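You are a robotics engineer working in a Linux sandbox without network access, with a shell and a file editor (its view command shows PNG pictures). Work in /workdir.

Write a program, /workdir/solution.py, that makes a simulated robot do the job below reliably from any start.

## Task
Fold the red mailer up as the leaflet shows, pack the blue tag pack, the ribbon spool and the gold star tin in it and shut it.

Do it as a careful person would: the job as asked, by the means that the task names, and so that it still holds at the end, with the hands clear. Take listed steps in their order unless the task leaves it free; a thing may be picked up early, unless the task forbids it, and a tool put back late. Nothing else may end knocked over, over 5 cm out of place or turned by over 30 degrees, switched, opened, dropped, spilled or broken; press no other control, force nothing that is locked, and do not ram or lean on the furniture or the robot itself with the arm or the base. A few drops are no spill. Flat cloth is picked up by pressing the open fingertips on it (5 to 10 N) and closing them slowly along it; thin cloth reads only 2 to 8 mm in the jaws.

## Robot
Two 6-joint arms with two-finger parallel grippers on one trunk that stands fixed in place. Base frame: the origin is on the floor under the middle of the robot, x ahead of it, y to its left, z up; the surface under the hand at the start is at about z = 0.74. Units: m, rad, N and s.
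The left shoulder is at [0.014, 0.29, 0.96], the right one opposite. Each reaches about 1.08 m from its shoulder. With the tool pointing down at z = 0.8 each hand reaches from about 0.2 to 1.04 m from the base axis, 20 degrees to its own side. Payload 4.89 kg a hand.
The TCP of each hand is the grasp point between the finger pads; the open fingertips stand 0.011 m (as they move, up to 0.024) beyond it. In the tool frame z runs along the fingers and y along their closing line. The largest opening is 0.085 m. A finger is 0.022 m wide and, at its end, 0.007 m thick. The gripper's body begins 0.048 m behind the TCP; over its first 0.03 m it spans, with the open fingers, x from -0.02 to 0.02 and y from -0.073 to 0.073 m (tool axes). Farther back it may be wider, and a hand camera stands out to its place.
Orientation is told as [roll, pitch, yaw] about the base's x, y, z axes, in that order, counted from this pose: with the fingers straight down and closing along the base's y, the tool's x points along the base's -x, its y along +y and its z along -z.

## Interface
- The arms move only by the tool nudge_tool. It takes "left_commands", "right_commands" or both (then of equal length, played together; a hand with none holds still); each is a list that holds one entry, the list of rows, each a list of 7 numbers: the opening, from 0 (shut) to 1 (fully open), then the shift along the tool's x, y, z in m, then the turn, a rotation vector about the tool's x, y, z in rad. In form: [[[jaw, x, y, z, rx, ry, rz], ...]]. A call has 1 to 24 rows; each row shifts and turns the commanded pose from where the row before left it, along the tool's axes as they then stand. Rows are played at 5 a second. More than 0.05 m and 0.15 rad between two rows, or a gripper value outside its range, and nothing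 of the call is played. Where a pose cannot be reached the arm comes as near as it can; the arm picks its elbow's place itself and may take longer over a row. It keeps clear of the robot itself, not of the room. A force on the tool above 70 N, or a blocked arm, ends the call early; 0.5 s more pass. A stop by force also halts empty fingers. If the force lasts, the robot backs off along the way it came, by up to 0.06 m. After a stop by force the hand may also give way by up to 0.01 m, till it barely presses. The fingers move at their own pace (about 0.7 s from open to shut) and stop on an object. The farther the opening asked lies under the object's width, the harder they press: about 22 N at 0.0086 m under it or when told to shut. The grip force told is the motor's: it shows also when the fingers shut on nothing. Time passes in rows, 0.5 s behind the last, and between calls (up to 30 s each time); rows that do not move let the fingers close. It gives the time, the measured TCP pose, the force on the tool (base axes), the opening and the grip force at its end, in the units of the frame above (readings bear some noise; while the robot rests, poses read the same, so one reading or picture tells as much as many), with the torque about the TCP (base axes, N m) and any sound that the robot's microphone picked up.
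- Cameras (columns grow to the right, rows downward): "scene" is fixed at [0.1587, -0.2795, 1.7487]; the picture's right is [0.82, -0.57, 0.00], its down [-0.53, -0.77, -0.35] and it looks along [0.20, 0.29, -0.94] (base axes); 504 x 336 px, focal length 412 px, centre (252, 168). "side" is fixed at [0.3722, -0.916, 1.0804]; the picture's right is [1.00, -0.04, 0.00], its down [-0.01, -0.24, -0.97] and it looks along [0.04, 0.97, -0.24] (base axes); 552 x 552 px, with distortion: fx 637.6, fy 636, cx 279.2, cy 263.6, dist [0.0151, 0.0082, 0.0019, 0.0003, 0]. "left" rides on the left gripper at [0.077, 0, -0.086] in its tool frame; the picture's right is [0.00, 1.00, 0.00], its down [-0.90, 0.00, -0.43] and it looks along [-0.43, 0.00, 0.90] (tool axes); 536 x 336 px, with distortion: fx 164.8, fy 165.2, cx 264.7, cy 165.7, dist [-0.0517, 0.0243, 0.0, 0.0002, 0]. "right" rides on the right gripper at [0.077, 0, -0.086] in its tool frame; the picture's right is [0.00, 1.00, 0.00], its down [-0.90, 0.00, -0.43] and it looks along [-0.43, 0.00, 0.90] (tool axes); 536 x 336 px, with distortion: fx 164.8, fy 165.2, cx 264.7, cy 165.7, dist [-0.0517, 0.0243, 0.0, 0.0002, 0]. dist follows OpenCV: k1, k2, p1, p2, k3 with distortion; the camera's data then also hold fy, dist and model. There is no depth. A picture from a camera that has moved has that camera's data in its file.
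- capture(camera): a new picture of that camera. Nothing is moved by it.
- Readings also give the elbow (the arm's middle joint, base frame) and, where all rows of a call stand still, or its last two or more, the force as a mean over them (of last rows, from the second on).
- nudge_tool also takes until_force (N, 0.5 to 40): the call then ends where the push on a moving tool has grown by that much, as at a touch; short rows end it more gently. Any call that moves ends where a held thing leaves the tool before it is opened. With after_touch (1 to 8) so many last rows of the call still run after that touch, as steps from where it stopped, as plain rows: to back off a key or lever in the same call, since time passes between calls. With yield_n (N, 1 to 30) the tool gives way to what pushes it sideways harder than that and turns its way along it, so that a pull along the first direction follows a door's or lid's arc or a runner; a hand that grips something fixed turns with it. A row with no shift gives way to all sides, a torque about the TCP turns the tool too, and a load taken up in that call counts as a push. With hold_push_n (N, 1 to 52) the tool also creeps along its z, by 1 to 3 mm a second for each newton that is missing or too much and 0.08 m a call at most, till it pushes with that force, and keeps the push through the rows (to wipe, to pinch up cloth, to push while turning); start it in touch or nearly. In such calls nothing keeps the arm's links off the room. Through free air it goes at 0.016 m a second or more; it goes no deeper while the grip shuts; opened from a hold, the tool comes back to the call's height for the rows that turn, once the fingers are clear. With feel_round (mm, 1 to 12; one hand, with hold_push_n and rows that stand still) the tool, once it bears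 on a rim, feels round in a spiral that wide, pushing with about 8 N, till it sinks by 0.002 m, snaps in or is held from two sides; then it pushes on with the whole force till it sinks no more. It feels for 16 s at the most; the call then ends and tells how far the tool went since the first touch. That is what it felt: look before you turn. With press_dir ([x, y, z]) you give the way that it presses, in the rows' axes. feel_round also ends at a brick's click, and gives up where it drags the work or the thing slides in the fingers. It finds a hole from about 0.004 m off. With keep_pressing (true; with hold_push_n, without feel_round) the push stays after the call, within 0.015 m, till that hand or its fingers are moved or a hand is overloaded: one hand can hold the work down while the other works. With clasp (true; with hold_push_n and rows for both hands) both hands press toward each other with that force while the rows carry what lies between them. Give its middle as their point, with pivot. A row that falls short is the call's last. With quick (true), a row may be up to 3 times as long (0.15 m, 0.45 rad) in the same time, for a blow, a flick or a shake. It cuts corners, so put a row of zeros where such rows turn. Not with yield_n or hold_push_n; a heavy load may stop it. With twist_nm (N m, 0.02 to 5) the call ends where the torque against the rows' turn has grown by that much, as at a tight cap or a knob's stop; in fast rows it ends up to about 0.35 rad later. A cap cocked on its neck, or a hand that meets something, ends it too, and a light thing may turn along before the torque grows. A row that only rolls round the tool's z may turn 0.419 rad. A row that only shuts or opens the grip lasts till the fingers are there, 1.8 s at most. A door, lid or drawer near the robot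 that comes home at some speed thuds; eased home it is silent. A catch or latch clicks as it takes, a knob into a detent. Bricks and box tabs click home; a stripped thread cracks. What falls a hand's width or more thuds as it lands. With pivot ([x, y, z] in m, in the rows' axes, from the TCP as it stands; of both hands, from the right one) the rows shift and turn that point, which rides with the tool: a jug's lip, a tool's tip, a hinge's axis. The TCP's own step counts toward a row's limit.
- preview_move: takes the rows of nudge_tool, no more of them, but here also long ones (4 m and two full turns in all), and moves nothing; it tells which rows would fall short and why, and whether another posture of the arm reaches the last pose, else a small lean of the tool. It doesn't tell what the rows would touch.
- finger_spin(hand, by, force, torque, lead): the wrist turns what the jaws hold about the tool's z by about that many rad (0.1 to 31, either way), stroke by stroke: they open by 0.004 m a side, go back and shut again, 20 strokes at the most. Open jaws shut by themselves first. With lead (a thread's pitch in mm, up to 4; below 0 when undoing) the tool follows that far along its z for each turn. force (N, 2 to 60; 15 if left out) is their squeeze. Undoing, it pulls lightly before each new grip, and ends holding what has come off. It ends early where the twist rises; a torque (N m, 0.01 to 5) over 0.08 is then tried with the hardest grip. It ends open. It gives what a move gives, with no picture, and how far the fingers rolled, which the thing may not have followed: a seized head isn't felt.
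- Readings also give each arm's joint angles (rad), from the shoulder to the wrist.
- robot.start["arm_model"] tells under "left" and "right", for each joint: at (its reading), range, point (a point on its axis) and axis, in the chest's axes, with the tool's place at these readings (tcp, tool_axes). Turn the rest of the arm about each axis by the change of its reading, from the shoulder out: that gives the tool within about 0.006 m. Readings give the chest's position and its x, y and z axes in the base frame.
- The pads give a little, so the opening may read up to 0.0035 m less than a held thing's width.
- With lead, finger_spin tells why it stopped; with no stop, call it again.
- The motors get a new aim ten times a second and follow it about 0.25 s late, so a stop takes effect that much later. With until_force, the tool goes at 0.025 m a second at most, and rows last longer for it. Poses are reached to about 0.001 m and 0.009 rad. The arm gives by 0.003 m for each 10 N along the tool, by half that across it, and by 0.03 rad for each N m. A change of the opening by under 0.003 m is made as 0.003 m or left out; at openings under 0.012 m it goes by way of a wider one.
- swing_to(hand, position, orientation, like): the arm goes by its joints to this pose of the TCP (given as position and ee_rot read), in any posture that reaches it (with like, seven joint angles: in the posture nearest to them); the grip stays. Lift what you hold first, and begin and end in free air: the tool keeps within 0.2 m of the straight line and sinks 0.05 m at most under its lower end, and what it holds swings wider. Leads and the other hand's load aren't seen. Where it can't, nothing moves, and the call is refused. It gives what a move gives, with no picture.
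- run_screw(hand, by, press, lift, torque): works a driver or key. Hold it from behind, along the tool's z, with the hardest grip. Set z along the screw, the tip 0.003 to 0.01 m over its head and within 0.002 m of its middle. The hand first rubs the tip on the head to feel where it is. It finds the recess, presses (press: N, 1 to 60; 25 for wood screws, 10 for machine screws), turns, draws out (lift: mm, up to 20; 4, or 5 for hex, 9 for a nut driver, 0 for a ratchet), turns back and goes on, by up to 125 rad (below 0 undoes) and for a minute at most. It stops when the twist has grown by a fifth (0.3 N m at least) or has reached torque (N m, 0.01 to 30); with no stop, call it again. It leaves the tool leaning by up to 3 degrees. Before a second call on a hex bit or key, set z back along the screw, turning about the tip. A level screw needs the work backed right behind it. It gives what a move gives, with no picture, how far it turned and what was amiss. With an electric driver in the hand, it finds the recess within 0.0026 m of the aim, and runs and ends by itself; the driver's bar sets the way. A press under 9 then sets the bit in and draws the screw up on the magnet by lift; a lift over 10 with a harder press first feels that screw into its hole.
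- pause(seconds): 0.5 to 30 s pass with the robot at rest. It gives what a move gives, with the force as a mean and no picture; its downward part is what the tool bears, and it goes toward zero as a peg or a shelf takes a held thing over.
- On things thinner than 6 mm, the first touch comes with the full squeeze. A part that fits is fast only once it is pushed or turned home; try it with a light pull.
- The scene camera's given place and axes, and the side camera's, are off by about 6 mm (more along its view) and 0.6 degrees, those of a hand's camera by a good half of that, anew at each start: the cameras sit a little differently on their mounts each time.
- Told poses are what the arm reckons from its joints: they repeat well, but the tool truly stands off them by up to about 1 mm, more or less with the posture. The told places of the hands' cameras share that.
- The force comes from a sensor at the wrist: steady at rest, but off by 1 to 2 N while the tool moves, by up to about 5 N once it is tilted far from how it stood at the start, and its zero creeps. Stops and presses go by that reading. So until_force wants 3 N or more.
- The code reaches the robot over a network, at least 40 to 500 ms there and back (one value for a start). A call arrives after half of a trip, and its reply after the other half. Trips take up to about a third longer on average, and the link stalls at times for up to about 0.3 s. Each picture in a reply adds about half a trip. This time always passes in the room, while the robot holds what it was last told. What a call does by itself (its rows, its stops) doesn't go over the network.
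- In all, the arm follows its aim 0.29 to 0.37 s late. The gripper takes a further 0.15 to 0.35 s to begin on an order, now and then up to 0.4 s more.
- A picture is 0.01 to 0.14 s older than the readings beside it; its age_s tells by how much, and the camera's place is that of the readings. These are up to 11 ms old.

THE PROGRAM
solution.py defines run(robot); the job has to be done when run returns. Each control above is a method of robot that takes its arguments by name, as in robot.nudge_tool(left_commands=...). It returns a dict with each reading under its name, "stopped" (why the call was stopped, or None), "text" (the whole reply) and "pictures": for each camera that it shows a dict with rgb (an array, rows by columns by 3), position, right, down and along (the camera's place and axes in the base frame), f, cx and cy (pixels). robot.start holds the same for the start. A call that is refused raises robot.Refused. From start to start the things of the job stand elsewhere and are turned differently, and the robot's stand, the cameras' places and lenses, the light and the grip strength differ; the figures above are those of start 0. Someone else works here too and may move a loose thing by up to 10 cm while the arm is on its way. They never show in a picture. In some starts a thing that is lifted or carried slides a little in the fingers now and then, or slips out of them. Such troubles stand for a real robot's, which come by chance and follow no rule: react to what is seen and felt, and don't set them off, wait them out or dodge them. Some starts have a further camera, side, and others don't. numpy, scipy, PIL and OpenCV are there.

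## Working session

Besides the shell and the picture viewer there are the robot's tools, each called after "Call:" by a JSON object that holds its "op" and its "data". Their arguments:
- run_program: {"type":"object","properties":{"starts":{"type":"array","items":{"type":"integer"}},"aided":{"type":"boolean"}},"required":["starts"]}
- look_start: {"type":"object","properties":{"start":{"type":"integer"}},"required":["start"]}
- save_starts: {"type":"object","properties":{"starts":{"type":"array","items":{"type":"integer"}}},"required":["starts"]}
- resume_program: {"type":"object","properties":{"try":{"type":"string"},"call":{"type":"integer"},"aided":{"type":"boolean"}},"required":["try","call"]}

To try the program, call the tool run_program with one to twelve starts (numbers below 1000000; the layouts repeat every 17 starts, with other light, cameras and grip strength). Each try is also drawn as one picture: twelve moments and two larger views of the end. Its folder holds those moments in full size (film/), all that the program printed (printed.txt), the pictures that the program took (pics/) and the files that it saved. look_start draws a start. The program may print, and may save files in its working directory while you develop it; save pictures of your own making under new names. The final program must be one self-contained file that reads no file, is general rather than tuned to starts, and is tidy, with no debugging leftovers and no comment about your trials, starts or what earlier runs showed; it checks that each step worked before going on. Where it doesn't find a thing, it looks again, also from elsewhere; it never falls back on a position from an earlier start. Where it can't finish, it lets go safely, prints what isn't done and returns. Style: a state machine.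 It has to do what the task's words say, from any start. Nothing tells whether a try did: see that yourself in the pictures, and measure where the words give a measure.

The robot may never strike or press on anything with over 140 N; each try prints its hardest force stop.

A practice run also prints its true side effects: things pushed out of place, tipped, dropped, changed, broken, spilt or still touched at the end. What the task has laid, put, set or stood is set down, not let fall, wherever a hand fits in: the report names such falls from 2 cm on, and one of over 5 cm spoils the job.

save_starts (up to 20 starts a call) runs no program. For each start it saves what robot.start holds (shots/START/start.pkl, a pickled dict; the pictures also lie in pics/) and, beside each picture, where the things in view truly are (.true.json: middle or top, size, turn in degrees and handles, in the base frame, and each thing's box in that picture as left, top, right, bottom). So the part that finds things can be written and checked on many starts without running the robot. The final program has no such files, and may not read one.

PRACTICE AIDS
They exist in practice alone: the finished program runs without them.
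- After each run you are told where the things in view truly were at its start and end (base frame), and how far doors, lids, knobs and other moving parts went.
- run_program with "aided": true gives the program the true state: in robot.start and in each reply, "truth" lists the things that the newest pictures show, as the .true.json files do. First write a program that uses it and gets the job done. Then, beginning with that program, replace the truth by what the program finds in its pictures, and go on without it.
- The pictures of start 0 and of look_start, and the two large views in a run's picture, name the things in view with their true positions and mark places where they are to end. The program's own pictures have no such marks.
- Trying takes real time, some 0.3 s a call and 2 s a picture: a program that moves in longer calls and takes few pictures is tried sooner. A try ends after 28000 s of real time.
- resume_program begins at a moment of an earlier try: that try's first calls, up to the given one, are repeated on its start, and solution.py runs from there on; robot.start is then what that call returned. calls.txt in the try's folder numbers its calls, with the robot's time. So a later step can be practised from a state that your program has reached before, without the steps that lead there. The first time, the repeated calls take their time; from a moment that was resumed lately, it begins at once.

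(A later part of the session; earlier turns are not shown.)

```bash
cd /workdir && ls dev dev/src && cat dev/src/00_head* dev/src/10_model* dev/src/20_picture* dev/src/21_eyes*
```

```text
dev:
build.sh
ds.py
e1.py
e10.py
e11.py
e12.py
e13.py
e14.py
e15.py
e16.py
e17.py
e18.py
e19.py
e2.py
e20.py
e21.py
e3.py
e4.py
e5.py
e6.py
e7.py
e8.py
e9.py
ed.py
ev_fit.py
ev_goods.py
kin.py
last.sh
lib0.py
lib1.py
m.py
mock.py
mock2.py
mock3.py
ortho.py
prim.py
pt.py
smoke.py
src
src_046
src_048
src_ctx6
sum.py
tables.pkl
tail.py

dev/src:
00_head.py
10_model.py
20_picture.py
21_eyes.py
30_arms.py
40_paths.py
50_bench.py
60_job.py
"""Fold a roll-end mailer, pack three goods in it and shut it, with two arms.

Lengths are in mm, angles in degrees, heights above the table.  Moves are laid out in the
mailer's frame: origin under the middle of its floor, X to its right, Y toward its lid, Z up.
A side is +1 (right) or -1 (left) and names both a hand and a half of the mailer.
"""
import re
from collections import Counter, namedtuple

import cv2
import numpy as np
from scipy import ndimage
from scipy.spatial.transform import Rotation

TABLE = np.array([0.0, 0.0, 740.0])
TABLE_DEPTH, TABLE_WIDTH, FREE_FRONT = 800, 1200, 280
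REACH, WRIST, WRIST_LINK, WRIST_OFFSET = 920, 266, 100, 127
X, Y, Z = np.eye(3)
RIGHT, LEFT = 1, -1
HAND = {RIGHT: 'right', LEFT: 'left'}
FRONT, BACK = -1, 1
WALL = {FRONT: 'front wall', BACK: 'back wall'}


class Setback(Exception):
    """A step did not do what it should; the state machine decides how to go on."""


def expect(condition, trouble):
    if not condition:
        raise Setback(trouble)


# ------------------------------------------------------------------------------ geometry

def vec(*values):
    return np.array(values, float)


def sin(angle):
    return np.sin(np.radians(angle))


def cos(angle):
    return np.cos(np.radians(angle))


def wrap(angle, period=360):
    return (angle + period / 2) % period - period / 2


def turn(axis, angle):
    """The rotation about a unit axis."""
    x, y, z = axis
    cross = np.array([[0, -z, y], [z, 0, -x], [-y, x, 0]])
    return np.eye(3) + sin(angle) * cross + (1 - cos(angle)) * cross @ cross


def unit(vector):
    return vector / np.linalg.norm(vector, axis=-1, keepdims=True)


def outline(corners, spacing):
    """Points along a closed polygon, and the polygon's direction at each."""
    points, directions = [], []
    for a, b in zip(corners, np.roll(corners, -1, axis=0)):
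        count = int(np.ceil(np.linalg.norm(b - a) / spacing))
        points += [a + (b - a) * k / count for k in range(count)]
        directions += [unit(b - a)] * count
    return np.array(points), np.array(directions)


# ---------------------------------------------------------------------------- the mailer

HALF_CARD = 1.5
DEPTH, LID, FLAP = 73.0, 119.6, 66.0
WALL_Y, EAR_X, SIDE_X, INNER_X, WING_X = 61.5, 89.9, 93.5, 173.7, 82.0
FRONT_HEIGHT, INNER_HEIGHT = 72.4, 69.6
LID_HINGE = vec(0, WALL_Y, DEPTH + HALF_CARD)


class Panel:
    """A flat piece of the blank; it folds up from its parent about a hinge."""

    def __init__(self, parent, hinge, outward, corners):
        corners = np.array([(x, y, HALF_CARD) for x, y in corners])
        if np.cross(corners, np.roll(corners, -1, axis=0))[:, 2].sum() < 0:
            corners = corners[::-1]
        self.parent = parent
        self.hinge = vec(*hinge, HALF_CARD)
        self.axis = np.cross(outward, Z)
        self.border = outline(corners, 25)[0]
        points, directions = outline(corners, 5)
        self.points, self.directions = points + 2 * directions, directions


def part(side, name):
    return f'{HAND[side]} {name}'


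def ear_name(side, end):
    return part(side, 'front ear' if end == FRONT else 'back ear')


def cut_blank():
    def both(half):
        return half + [(-x, y) for x, y in reversed(half)]

    def strip(x0, x1, y):
        return [(x0, -y), (x1, -y), (x1, y), (x0, y)]

    panels = {
        'floor': Panel(None, (0, 0), Y, both([(93.5, -61.5), (93.5, 61.5)])),
        'front wall': Panel('floor', (0, -WALL_Y), -Y, both(
            [(89.9, -61.5), (89.9, -133.9), (11, -133.9), (8, -126), (3, -123)])),
        'back wall': Panel('floor', (0, WALL_Y), Y, both([(89.9, 61.5), (89.9, 134.5)])),
        'lid': Panel('back wall', (0, 134.5), Y, both([(82, 134.5), (82, 254.1)])),
        'flap': Panel('lid', (0, 254.1), Y, both(
            [(77, 254.1), (77, 303), (74, 312), (68, 318), (60, 320.1)])),
    }
    ear = [(89.9, 64.5), (141, 64.5), (146.5, 71), (146.5, 116), (122, 130.5), (89.9, 130.5)]
    wing = [(82, 136.5), (90, 138.5), (106, 145.5), (120, 156), (133, 169), (146, 189),
            (146, 224.5), (82, 247.5)]
    inner = [(INNER_X, -58), (243.3, -55.5), (243.3, 55.5), (INNER_X, 58)]
    for side in HAND:
        def add(name, parent, x, corners):
            panels[name] = Panel(parent, (side * x, 0), side * X,
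                                 [(side * u, v) for u, v in corners])
        for end in WALL:
            add(ear_name(side, end), WALL[end], EAR_X, [(x, end * y) for x, y in ear])
        add(part(side, 'wing'), 'lid', WING_X, wing)
        add(part(side, 'outer'), 'floor', SIDE_X, strip(SIDE_X, 166.4, 62.5))
        add(part(side, 'rim'), part(side, 'outer'), 166.4, strip(166.4, INNER_X, 59))
        add(part(side, 'inner'), part(side, 'rim'), INNER_X, inner)
    return panels


PANELS = cut_blank()
PLACE = ('x', 'y', 'yaw')


def flat_blank(x, y, yaw):
    """A shape: the mailer's place and the angle of every fold."""
    return dict(dict.fromkeys(PANELS, 0.0), x=x, y=y, yaw=yaw)


def frame_of(shape):
    return turn(Z, shape['yaw']), vec(shape['x'], shape['y'], 0)


def unfold(shape):
    """For each panel, the rotation and shift that take it from the blank to its place."""
    poses = {None: frame_of(shape)}
    for name, panel in PANELS.items():
        axes, origin = poses[panel.parent]
        folded = axes @ turn(panel.axis, shape[name])
        poses[name] = folded, origin + (axes - folded) @ panel.hinge
    del poses[None]
    return poses


# ----------------------------------------------------------------------------- the goods

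THICKNESS, BOARD = 16.0, 8.0


class Good:
    """A flat thing to pack: gripped across its width, set down at spot with a leaning hand."""

    def __init__(self, name, colour, width, length, spot, lean):
        self.name, self.colour, self.width, self.length = name, colour, width, length
        self.spot, self.lean = vec(*spot, 2 * HALF_CARD), lean
        self.grip = (3 + 11 * sin(lean)) * Z
        self.round = width == length
        if self.round:
            corners = [(cos(a), sin(a), 0) for a in range(0, 360, 8)]
        else:
            corners = [(1, -1, 0), (1, 1, 0), (-1, 1, 0), (-1, -1, 0)]
        points, directions = outline(np.array(corners) * vec(width, length, 0) / 2, 4)
        self.points, self.normals = points + 1.8 * directions, np.cross(directions, Z)


PACK = Good('blue tag pack', 'blue', 45, 75, (-16, 4), 5)
SPOOL = Good('ribbon spool', 'white', 54, 54, (18, 29), 18)
TIN = Good('gold star tin', 'gold', 50, 50, (18, -25), 0)
GOODS = {good.name: good for good in (PACK, SPOOL, TIN)}
ROOM_X = 69.5


# -------------------------------------------------------------------------------- seeing

OWN_FINGERS = (0.11, 0.15, 0.36, 1.6), (0.03, 0.27, 0.3, 1.05)


class Picture:
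    """One picture with its camera's data; colours are relative to the grey table."""

    def __init__(self, camera, data):
        self.camera = camera
        self.eye = 1000 * vec(*data['position']) - TABLE
        self.axes = np.array([data['right'], data['down'], data['along']], float)
        self.focal = vec(data['f'], data.get('fy', data['f']))
        self.centre = vec(data['cx'], data['cy'])
        self.dist = data.get('dist', [0] * 5)
        rgb = cv2.GaussianBlur(np.asarray(data['rgb'], np.float32), (0, 0), 0.7)
        top = rgb.max(axis=2)
        down, right = np.indices(top.shape) - self.centre[::-1, None, None]
        fingers = down / self.focal[1] > np.interp(np.abs(right) / self.focal[0], *OWN_FINGERS)
        fingers &= camera in HAND.values()
        plain = (top > 50) & (top < 250) & (rgb.min(axis=2) > 0.62 * top) & ~fingers
        self.tone = rgb / (np.median(rgb[plain], axis=0) if plain.any() else 128)
        r, g, b = np.moveaxis(self.tone, 2, 0)
        self.red = (r > 1.75 * np.maximum(g, b)) & (r - g > 0.13)
        self.dark = ((self.tone.max(axis=2) < 0.4) | fingers) & ~self.red
        self.card = np.where(self.red, 1, np.where(self.dark, 0, -1)).astype(np.float32)
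        self.light = (g + b) / 2
        grey = np.clip((0.11 - (r - b) / (r + b + 0.2)) / 0.04, -1, ~self.dark)
        self.table = np.where(self.red, 1, grey)
        self.colour = {'blue': (b - r) / (b + r + 0.1), 'gold': (g - b) / (g + b + 0.1),
                       'white': 0.6 * np.log(self.tone.min(axis=2) + 0.1)}

    def project(self, points, mount):
        """Pixels of points; mount holds the camera's shift and twist on its holder."""
        seen = (points - self.eye) @ self.axes.T - mount[:3]
        seen = seen - np.cross(np.radians(mount[3:6]), seen)
        x, y = np.moveaxis(seen[..., :2] / np.maximum(seen[..., 2:], 15), -1, 0)
        k1, k2, p1, p2, k3 = self.dist
        r2 = np.minimum(x * x + y * y, 6)
        scale = 1 + r2 * (k1 + r2 * (k2 + r2 * k3))
        bent = np.stack([x * scale + 2 * p1 * x * y + p2 * (r2 + 2 * x * x),
                         y * scale + 2 * p2 * x * y + p1 * (r2 + 2 * y * y)], axis=-1)
        return np.clip(bent * self.focal + self.centre, -3000, 3000)

    def paint(self, polygons):
        mask = np.zeros(self.red.shape, np.uint8)
        for pixels in polygons:
            cv2.fillPoly(mask, [np.round(pixels * 8).astype(np.int32)], 1, shift=3)
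        return mask


def sample(image, pixels, outside=0.0):
    return ndimage.map_coordinates(image.astype(np.float32, copy=False),
                                   [pixels[..., 1], pixels[..., 0]], order=1, cval=outside)


def total(evidence, mask):
    return cv2.mean(evidence, mask)[0] * cv2.countNonZero(mask)


def climb(score, guess, steps, rounds=4):
    """Pattern search: the values named in steps that give the highest score."""
    best, top = dict(guess), score(guess)
    for scale in 0.5 ** np.arange(rounds):
        for _ in range(12):
            before = top
            for name, step in steps.items():
                for sign in (1, -1):
                    trial = dict(best, **{name: best[name] + sign * scale * step})
                    value = score(trial)
                    if value > top:
                        best, top = trial, value
                        break
            if top == before:
                break
    return best, top


class Eyes:
    """Fits the mailer's outline to pictures and learns how the cameras sit on their mounts."""

    LOOSE = vec(5, 5, 10, 0.5, 0.5, 0.5, 0.3)
    TIGHT = vec(0.4, 0.4, 0.4, 0.06, 0.06, 0.06, 0.1)

    def __init__(self):
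        self.mounts = {camera: np.zeros(7) for camera in ('scene', 'side', 'left', 'right')}

    def project(self, picture, points):
        return picture.project(points, self.mounts[picture.camera])

    def silhouette(self, picture, poses):
        borders = [PANELS[name].border @ axes.T + origin for name, (axes, origin) in poses.items()]
        pixels = self.project(picture, np.concatenate(borders))
        return picture.paint(np.split(pixels, np.cumsum([len(b) for b in borders])[:-1]))

    def overlap(self, pictures, shape):
        poses = unfold(shape)
        return sum(total(p.card, self.silhouette(p, poses)) for p in pictures)

    def agreement(self, pictures, shape):
        """How well the card's red ends at the shape's outline, from -1 to 1."""
        poses, votes = unfold(shape), []
        for picture in pictures:
            mask = self.silhouette(picture, poses).astype(np.float32)
            votes += [((cv2.blur(mask, (7, 7)) - cv2.blur(mask, (23, 23))) * picture.card).ravel()]
        votes = np.concatenate(votes)
        return votes.sum() / max(np.abs(votes).sum(), 100)

    def plan_view(self, picture, image, low, high, cell, height=0.0):
        """An image resampled onto a level plane; rows run along x, columns along y."""
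        xs, ys = (np.arange(a, b, cell) for a, b in zip(low, high))
        grid = np.stack(np.broadcast_arrays(xs[:, None], ys[None], height), axis=-1)
        return sample(image, self.project(picture, grid))

    def find_blank(self, pictures):
        """Searches the whole table for the flat blank."""
        low, high, cell, reach = vec(-200, -1000), vec(1500, 1000), 8.0, 44
        view = sum(self.plan_view(p, p.card, low, high, cell, 3.0) for p in pictures)
        best, top = None, -np.inf
        for yaw in range(-180, 180, 4):
            stencil = np.zeros((2 * reach + 1,) * 2, np.float32)
            for panel in PANELS.values():
                cells = (panel.border @ turn(Z, yaw).T)[:, 1::-1] / cell + reach
                cv2.fillPoly(stencil, [np.round(cells).astype(np.int32)], 1)
            _, value, _, (column, row) = cv2.minMaxLoc(cv2.filter2D(view, -1, stencil))
            if value > top:
                best, top = flat_blank(low[0] + row * cell, low[1] + column * cell, yaw), value
        return self.settle(pictures, best, {})

    def settle(self, pictures, shape, folds, roam=False):
        """Rough fit by area; folds maps each uncertain fold to its possible range."""
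        def score(trial):
            return self.overlap(pictures, trial)

        if roam:
            shifts = range(-120, 121, 30)
            shape = max((dict(shape, x=shape['x'] + dx, y=shape['y'] + dy, yaw=shape['yaw'] + da)
                         for dx in shifts for dy in shifts for da in (-30, 0, 30)), key=score)
        for _ in range(2):
            for name, (low, high) in folds.items():
                expected = shape[name]
                shape = max((dict(shape, **{name: a}) for a in [expected, *range(low, high + 1, 6)]),
                            key=lambda trial: score(trial) - 0.5 * abs(trial[name] - expected))
            shape = climb(score, shape, {'x': 12, 'y': 12, 'yaw': 4})[0]
        return shape

    def edges(self, picture, shape, reach):
        """Pairs points of the shape's silhouette with the card's edges in a picture."""
        poses = unfold(shape)
        names, local, inward = [], [], []
        for index, (name, (axes, origin)) in enumerate(poses.items()):
            panel = PANELS[name]
            sight = (picture.eye - origin) @ axes - panel.points
            out = np.cross(panel.directions, Z)
            face = np.where(sight[:, 2] * (sight * out).sum(axis=1) < 0, 1, -1)
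            point = panel.points + np.outer(face, HALF_CARD * Z)
            names.append(np.full(len(point), index))
            local.append(np.stack([point, point + panel.directions], axis=1))
            inward.append(panel.points - out)
        names, local, inward = map(np.concatenate, (names, local, inward))
        at, ahead, inside = (self.project(picture, place_points(poses, names, points))
                             for points in (local[:, 0], local[:, 1], inward))
        normal = unit((ahead - at)[:, ::-1] * (1, -1) + 1e-9)
        normal *= np.sign(((at - inside) * normal).sum(axis=1, keepdims=True))
        covered = self.silhouette(picture, poses)
        keep = np.max([sample(covered, at + d * normal, 1) for d in (2, 3.5)], axis=0) < 0.3
        names, local, at, normal = names[keep], local[keep, 0], at[keep], normal[keep]

        offsets = np.arange(-reach, reach + 0.1, 0.5)

        def along(image, shift):
            return sample(image, at[:, None] + (offsets + shift)[:, None] * normal[:, None])

        slope = along(picture.light, 0.6) - along(picture.light, -0.6)
        valid = ((np.maximum(along(picture.card, -2), along(picture.card, -4)) > 0.5)
                 & (along(picture.card, 2) < -0.5))
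        peak = np.argmax(slope * valid, axis=1).clip(1, len(offsets) - 2)
        rows = np.arange(len(peak))
        a, b, c = (slope[rows, peak + k] for k in (-1, 0, 1))
        found = valid[rows, peak] & (b > 0.06) & (b >= a) & (b > c)
        offset = offsets[peak] + 0.25 * (c - a) / np.maximum(2 * b - a - c, 1e-6)
        target = (at * normal).sum(axis=1) + offset
        return names[found], local[found], normal[found], target[found]

    def refine(self, pictures, shape, folds, learn=False):
        """Fine fit by edges; returns the shape and how uncertain its free values are."""
        free = [*PLACE, *folds]
        cameras = sorted({p.camera for p in pictures})
        play = self.LOOSE if learn else self.TIGHT
        prior = np.concatenate([[shape[name] for name in free]]
                               + [self.mounts[c] * (not learn) for c in cameras])
        spread = np.concatenate([[30, 30, 10], [15] * len(folds)] + [play] * len(cameras))
        state = np.concatenate([prior[:len(free)]] + [self.mounts[c] for c in cameras])
        kept = dict(self.mounts)

        def unpack(values):
            self.mounts.update(zip(cameras, values[len(free):].reshape(-1, 7)))
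            return dict(shape, **dict(zip(free, values)))

        def misses(values, pairs):
            poses = unfold(unpack(values))
            return np.concatenate([
                (self.project(p, place_points(poses, names, local)) * normal).sum(axis=1)
                + self.mounts[p.camera][6] - target
                for p, (names, local, normal, target) in zip(pictures, pairs)])

        for reach, slack in ((9, 4), (6, 2), (4, 1), (3, 0.6), (3, 0.5)):
            pairs = [self.edges(p, unpack(state), reach) for p in pictures]
            base = misses(state, pairs)
            slopes = np.stack([(misses(state + step, pairs) - base) / 0.01
                               for step in 0.01 * np.eye(len(state))], axis=1)
            change = np.zeros(len(state))
            for _ in range(5):
                weight = 1 / (1 + ((base + slopes @ change) / slack) ** 2) / 0.7 ** 2
                stiffness = slopes.T @ (weight[:, None] * slopes) + np.diag(spread ** -2.0)
                change = -np.linalg.solve(
                    stiffness, slopes.T @ (weight * base) + (state - prior) / spread ** 2)
            state = state + change
        shape = unpack(state)
        if not learn:
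            self.mounts = kept
        return shape, dict(zip(free, np.sqrt(np.diag(np.linalg.inv(stiffness)))))

    def find_good(self, pictures, good, low=(100, -800), high=(1100, 800)):
        """The spot that stands out most in the good's colour, and by how much."""
        cell = 2.5
        dx, dy = cell * np.mgrid[-24:25, -24:25]
        radius, bearing = np.hypot(dx, dy), np.degrees(np.arctan2(dy, dx)) % 360
        rim = good.width / 2 if good.round else np.hypot(good.width, good.length) / 2

        def ring(image, inner, outer, sectors):
            band = (radius >= inner) & (radius < outer)
            masks = [band & (bearing * sectors // 360 == k) for k in range(sectors)]
            return np.array([cv2.filter2D(image, -1, mask / mask.sum()) for mask in masks])

        best, top = None, -np.inf
        for picture in pictures:
            view = self.plan_view(picture, picture.colour[good.colour], low, high, cell, 22.0)
            if good is SPOOL:
                face = np.minimum(ring(view, 7, 12, 8), ring(view, 12, 24, 8) + 0.05).min(axis=0)
                step = ring(view, rim - 7, rim - 2, 8) - ring(view, rim + 2, rim + 7, 8)
                score = np.minimum(face - ring(view, 0, 3, 1)[0],
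                                   2 * np.sort(step, axis=0)[1] + 0.03)
            else:
                no_glare = cv2.morphologyEx(view, cv2.MORPH_CLOSE,
                                            cv2.getStructuringElement(cv2.MORPH_ELLIPSE, (13, 13)))
                body = ring(no_glare, 0, (good.width + good.length) / 4, 4)
                around = ring(no_glare, rim + 6, rim + 14, 8)
                score = (body.min(axis=0) + body.mean(axis=0)) / 2 - around.max(axis=0)
            seen = self.plan_view(picture, np.ones(picture.red.shape), low, high, cell, 22.0)
            score *= ndimage.minimum_filter(seen, int(2 * rim / cell))
            score *= 0.5 if picture.camera == 'scene' else 1
            _, value, _, (column, row) = cv2.minMaxLoc(score)
            if value > top:
                best, top = vec(low[0] + row * cell, low[1] + column * cell, BOARD), value
        return best, top

    def fit_good(self, picture, good, near, level):
        """Fits the edges of a good that lies at a known level; gives its foot and heading."""
        def score(trial):
            axes = turn(Z, trial['yaw'])
            foot = good.points @ axes.T + vec(trial['x'], trial['y'], level)
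            normals = good.normals @ axes.T
            facing = (normals * (picture.eye - foot)).sum(axis=1, keepdims=True) > 0
            points = np.concatenate([foot + THICKNESS * Z, foot + THICKNESS * Z * ~facing])
            at = self.project(picture, points)
            across = unit(self.project(picture, points + np.tile(normals, (2, 1))) - at)
            step = [sample(picture.tone[..., k], at + across, np.nan)
                    - sample(picture.tone[..., k], at - across, np.nan) for k in range(3)]
            return np.mean(np.nan_to_num(np.linalg.norm(step, axis=0)) ** 0.5)

        steps = {'x': 3, 'y': 3} if good.round else {'x': 3, 'y': 3, 'yaw': 4}
        guesses = sorted((dict(x=near[0] + dx, y=near[1] + dy, yaw=yaw)
                          for dx in range(-12, 13, 4) for dy in range(-12, 13, 4)
                          for yaw in ([0] if good.round else range(0, 180, 10))), key=score)
        best, _ = max((climb(score, guess, steps) for guess in guesses[-3:]), key=lambda f: f[1])
        return vec(best['x'], best['y'], level), best['yaw']

    def find_table(self, pictures):
        """The table's axes and its front right corner."""
        low, high, cell = vec(-500, -1000), vec(1500, 1000), 10.0
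        view = sum(self.plan_view(p, p.table, low, high, cell) for p in pictures)
        dx, dy = cell * np.mgrid[-125:126, -125:126]
        best, top = None, -np.inf
        for yaw in range(-60, 61, 2):
            back, left = dx * cos(yaw) + dy * sin(yaw), dy * cos(yaw) - dx * sin(yaw)
            inward = np.minimum(back, left) / 25
            stencil = inward * np.exp(-inward ** 2) * (back < TABLE_DEPTH) * (left < TABLE_WIDTH)
            _, value, _, (column, row) = cv2.minMaxLoc(
                cv2.filter2D(view, -1, stencil, borderType=cv2.BORDER_CONSTANT))
            if value > top:
                best, top = (turn(Z, yaw)[:2, :2], low + cell * vec(row, column)), value
        return best

    def find_route(self, pictures, shape, table, goods, shoulder):
        """Where to slide the blank: first away from the goods, then to a work place that is
        on the table, clear of things and clear of the furniture at the table's sides."""
        low, high, cell = vec(-200, -1000), vec(1500, 1000), 10.0
        axes, corner = table
        grid = np.moveaxis(np.mgrid[low[0]:high[0]:cell, low[1]:high[1]:cell], 0, -1)
        back, left = np.moveaxis((grid - corner) @ axes, -1, 0)
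        leaflet, things = np.zeros((2, *back.shape), bool)
        for p in pictures:
            blank = cv2.dilate(self.silhouette(p, unfold(shape)), np.ones((15, 15), np.uint8))
            leaflet |= self.plan_view(p, p.red & (blank == 0), low, high, cell) > 0.9
        for foot in goods:
            things[tuple(np.round((foot[:2] - low) / cell).astype(int))] = True

        here = vec(*(shape[name] for name in PLACE))
        away = sum(unit(here[:2] - foot[:2]) for foot in goods) + vec(0, 1e-6)
        aside = here + vec(*25 * unit(away), 0)
        places = np.array([(x, y, yaw) for x in range(460, 781, 10) for y in range(-100, 341, 10)
                           for yaw in range(-120, -59, 5)], float)
        cost = (((places - (620, 140, -90)) / (70, 150, 12)) ** 2).sum(axis=1)
        cost += (((places - here)[:, :2] / 250) ** 2).sum(axis=1)
        rests = [(0, -160), (60, -160), (150, -100), (265, -30), (265, 30)]
        sweep = [(0, 150), (150, 150), (260, 90), (390, 0)]
        flat = [(90, -134), (147, -125), (246, -58), (246, 0), (246, 58)]
        needs = [(back < 0, rests, 20, 1), ((left < 0) | (left > TABLE_WIDTH), [(555, 0)], 35, 1),
                 (np.linalg.norm(grid - shoulder, axis=-1) > REACH, [(15, 215)], 35, 1),
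                 (ndimage.binary_opening(leaflet), sweep, 70, 1), (things, flat, 105, 1),
                 *((things, flat, 78, share) for share in (0.2, 0.4, 0.6, 0.8))]
        for obstacles, points, margin, share in needs:
            if obstacles.any():
                room = cell * ndimage.distance_transform_edt(~obstacles)
                px, py, yaw = (aside + share * (places - aside)).T
                for x, y in points + [(-x, y) for x, y in points]:
                    at = vec(px + cos(yaw) * x - sin(yaw) * y, py + sin(yaw) * x + cos(yaw) * y).T
                    free = sample(room, ((at - low) / cell)[:, ::-1])
                    cost += (np.maximum(margin - free, 0) / 8) ** 2
        return [aside, places[np.argmin(cost)]]


def place_points(poses, indices, points):
    """Blank points of the panels with these indices, moved to where the panels are."""
    axes, origins = (np.array(column)[indices] for column in zip(*poses.values()))
    return np.einsum('nij,nj->ni', axes, points) + origins
```

```bash
cd /workdir && cat dev/src/50_bench*
```

```text
# ---------------------------------------------------------------------------- basic skills

class Bench:
    """What is known of the mailer, and the skills that several states share."""

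    def __init__(self, robot):
        self.arms, self.eyes = Arms(robot), Eyes()
        self.shape = None
        self.loose = set()
        self.holder = None
        self.load = None
        self.attempt = 0

    def pictures(self, cameras=('scene', 'left', 'right')):
        return [self.arms.picture(camera) for camera in cameras]

    def adopt(self, shape):
        self.shape, self.arms.frame = shape, frame_of(shape)

    def look(self, folds=None, cameras=('scene', 'left', 'right')):
        """Measures the mailer; folds maps each changed fold to (lowest, expected, highest)."""
        folds = folds or {}
        self.loose |= set(folds)
        guess = dict(self.shape, **{name: span[1] for name, span in folds.items()})
        ranges = {name: span[::2] for name, span in folds.items()}
        for roam in (False, True):
            pictures = self.pictures(('scene', 'left', 'right') if roam else cameras)
            distant = [p for p in pictures if not self.holder or p.camera != HAND[self.holder[0]]]
            shape = self.eyes.settle(distant, guess, ranges, roam)
            shape, doubt = self.eyes.refine(pictures, shape, sorted(self.loose))
            if self.eyes.agreement(pictures, shape) > 0.6 and max(doubt[k] for k in PLACE) < 2:
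                return self.adopt(shape)
        raise Setback('the mailer does not look as it should')

    def park(self, *sides):
        for side in sides:
            tip = self.arms.pose(side).tip
            if np.linalg.norm(tip - parked(side).tip) > 8:
                self.arms.glide(side, [Pose(vec(*tip[:2], max(tip[2], 130))), parked(side)])

    def pin(self, side, spot, axes, force=30, height=2 * HALF_CARD):
        """Holds the mailer down with shut fingers until that hand moves again."""
        low = height + 3 + 7 * np.hypot(*axes[:2, 2])
        self.arms.glide(side, [Pose(vec(*spot, height + 16), axes, 0), Pose(vec(*spot, low))])
        self.arms.press(side, force, 4, keep_pressing=True)
        self.holder = side, 'pin'
        expect(self.arms.force(side)[2] > force / 2, 'the holding hand bears on nothing')

    def unpin(self):
        """Takes the holding hand off the mailer and returns its side."""
        (side, way), self.holder = self.holder, None
        here = self.arms.pose(side)
        if way == 'astride':
            self.arms.grip(side, 30)
            self.arms.glide(side, [Pose(here.tip - 30 * here.axes[:, 2])])
            self.arms.glide(side, [Pose(here.tip - 110 * here.axes[:, 2])])
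        else:
            self.arms.glide(side, [Pose(here.tip + 32 * Z)], step=16)
        if way == 'floor':
            self.arms.glide(side, [Pose(vec(0, -30, 60)), Pose(vec(side * 150, -35, 140))])
        return side

    def clear(self):
        if self.holder:
            self.unpin()
        self.park(LEFT, RIGHT)

    def hold(self, side, way):
        """One hand holds the mailer in the named way, the other waits and looks."""
        if self.holder == (side, way):
            return
        self.clear()
        if way == 'strip':
            self.pin(side, (side * 160, 0), leaning(side, 32), 35)
        elif way == 'floor':
            self.arms.glide(side, [Pose(vec(side * 150, -38, 140), leaning(side, 40)),
                                   Pose(vec(0, -35, 60))])
            self.pin(side, (0, 12), leaning(side, 40))
        elif way == 'inside':
            axes = leaning(side, 15, camera=side * X)
            self.arms.glide(side, [Pose(vec(side * 46, -10, 130), axes),
                                   Pose(vec(side * 46, -8, 40))])
            self.pin(side, (side * 46, -8), axes)
        elif way == 'rim':
            axes = leaning(side, 24, camera=side * X)
            self.arms.glide(side, [Pose(vec(side * 130, -30, 125), axes)])
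            self.pin(side, (side * 97, -15), axes, 35, 74)
        else:
            self.sit_astride(side)
        self.holder = side, way
        self.look(cameras=('left', 'right'))

    def sit_astride(self, side):
        """Grips a finished side wall and presses on its rim with the palm."""
        axes = leaning(side, 0, 27)
        self.arms.glide(side, [Pose(vec(side * 90, -3, 21) - back * axes[:, 2], axes, 30)
                               for back in (110, 4)])
        self.arms.press(side, 10, 6)
        self.arms.grip(side, 0, 6)
        self.arms.press(side, 25, 4, keep_pressing=True)
        expect(6 < self.arms.width(side) < 15, 'the side wall is not between the fingers')

    def touch_table(self, side, edge, gap):
        """Sets a fingertip on the table beside an edge and returns its height there."""
        arms, foot = self.arms, edge.point(0, edge.length + 7, HALF_CARD)

        def at(outward, height):
            return edge.finger(foot + outward * edge.outward + height * Z, gap)

        for _ in range(2):
            touched = arms.move(side, [at(0, -4)], step=4, until_force=3)
            level = arms.pose(side).tip[2] + edge.across[2] * gap / 2
            if touched and level < 4:
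                return level
            print('  something lies beside the edge; sweeping it aside')
            arms.glide(side, [at(0, 32), at(-32, 32), at(-32, 6)], step=20)
            arms.glide(side, [at(8, 6), at(0, 6)], step=8)
        raise Setback('no free table beside the edge')

    def crease(self, side, edge):
        """Pushes against a flat panel's edge and lifts it by friction until its crease gives."""
        arms, gap = self.arms, 25.5
        arms.glide(side, [edge.finger(edge.point(0, edge.length + 7) + 28 * Z, gap)])
        idle = arms.force(side)
        level = self.touch_table(side, edge, gap)

        def at(angle, push, sink=0.0):
            point = edge.point(angle, edge.length - push) + (level - HALF_CARD - sink) * Z
            return edge.finger(point, gap)

        arms.move(side, [at(0, push, 1) for push in (-3, 0, 3, 6, 6, 6, 6)])
        missing = 14 + self.attempt - (arms.force(side) - idle) @ edge.outward
        push = 6 + np.clip(missing / 1.5, 0.5, 8)
        arms.move(side, [at(0, push, 1)] * 3 + [
            at(a, push, 0.5) for a in (1, 2.5, 4.5, 7, 10, 14, 18, 23, 28, 34, 40, 46, 52, 58)])
        held = np.linalg.norm(arms.force(side) - idle) > 4
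        arms.glide(side, [at(a, push) for a in (50, 40, 32)] + [at(30, -12)])
        expect(held, 'the edge slipped off the finger')

    def push_up(self, side, edge, angle):
        """Gets a finger under a creased panel and pushes it up."""
        gap = 42.5
        beside = edge.point(0, edge.length + 8)
        path = [edge.finger(beside + height * Z, gap) for height in (25, 5)]
        for a in [*range(15, angle, 8), angle]:
            deep = np.interp(a, (15, 30), (12, 22)) * edge.axes[:, 2]
            path.append(edge.finger(edge.point(a, edge.length, HALF_CARD) + deep, gap))
        self.arms.move(side, path)

    def take_edge(self, side, edge):
        """Pushes a creased panel nearly upright and pinches it."""
        self.push_up(side, edge, 80)
        point = edge.point(80, edge.length - 22)
        self.arms.move(side, [Pose(point - (gap / 2 - HALF_CARD) * edge.across, None, gap)
                              for gap in (34, 25.5, 17, 8.5)] + [Pose(point, None, 0)] * 5)
        self.expect_card(side)

    def expect_card(self, side):
        expect(1.5 < self.arms.width(side) < 6, 'the card is not between the fingers')

    def put_back(self):
        """Sets a good that is still in the hand down where it was picked up."""
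        arms, (side, tip, axes), self.load = self.arms, self.load, None
        arms.wait(1)
        arms.rebase(side)
        if arms.width(side) > 40:
            x, y, z = arms.pose(side).tip
            arms.glide(side, [Pose(vec(x, y, max(z, 110))), Pose(tip + 100 * Z, axes),
                              Pose(tip + 25 * Z)], laden=True)
            arms.move(side, [Pose(tip - 5 * Z)], step=4, until_force=4, laden=True)

    def withdraw(self, side):
        """Frees a hand from whatever it was doing and takes it up, round the lid if need be."""
        arms = self.arms
        arms.rebase(side)
        here, width = arms.pose(side), arms.width(side)
        if width > 1:
            arms.grip(side, min(OPEN, width + 16))
        elif here.tip[2] > 150 and here.tip[1] < -20:
            return
        arms.glide(side, [Pose(here.tip - 45 * here.axes[:, 2] + 10 * Z)], step=15)
        x, y, z = arms.pose(side).tip
        if y > 40:
            arms.glide(side, [Pose(vec(x, y, max(z, 110))),
                              Pose(vec(side * 190, y, max(z, 150)), leaning(side, 20)),
                              Pose(vec(side * 190, -40, max(z, 150)))])

    def let_go(self):
        """Gets both hands clear after a setback, the working hand first."""
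        holder = self.holder[0] if self.holder else None
        for side in sorted(HAND, key=lambda side: side == holder):
            try:
                if self.load and self.load[0] == side:
                    self.put_back()
                if side == holder:
                    self.unpin()
                else:
                    self.withdraw(side)
                self.park(side)
            except Setback as setback:
                print(f'  the {HAND[side]} hand could not get clear: {setback}')
```

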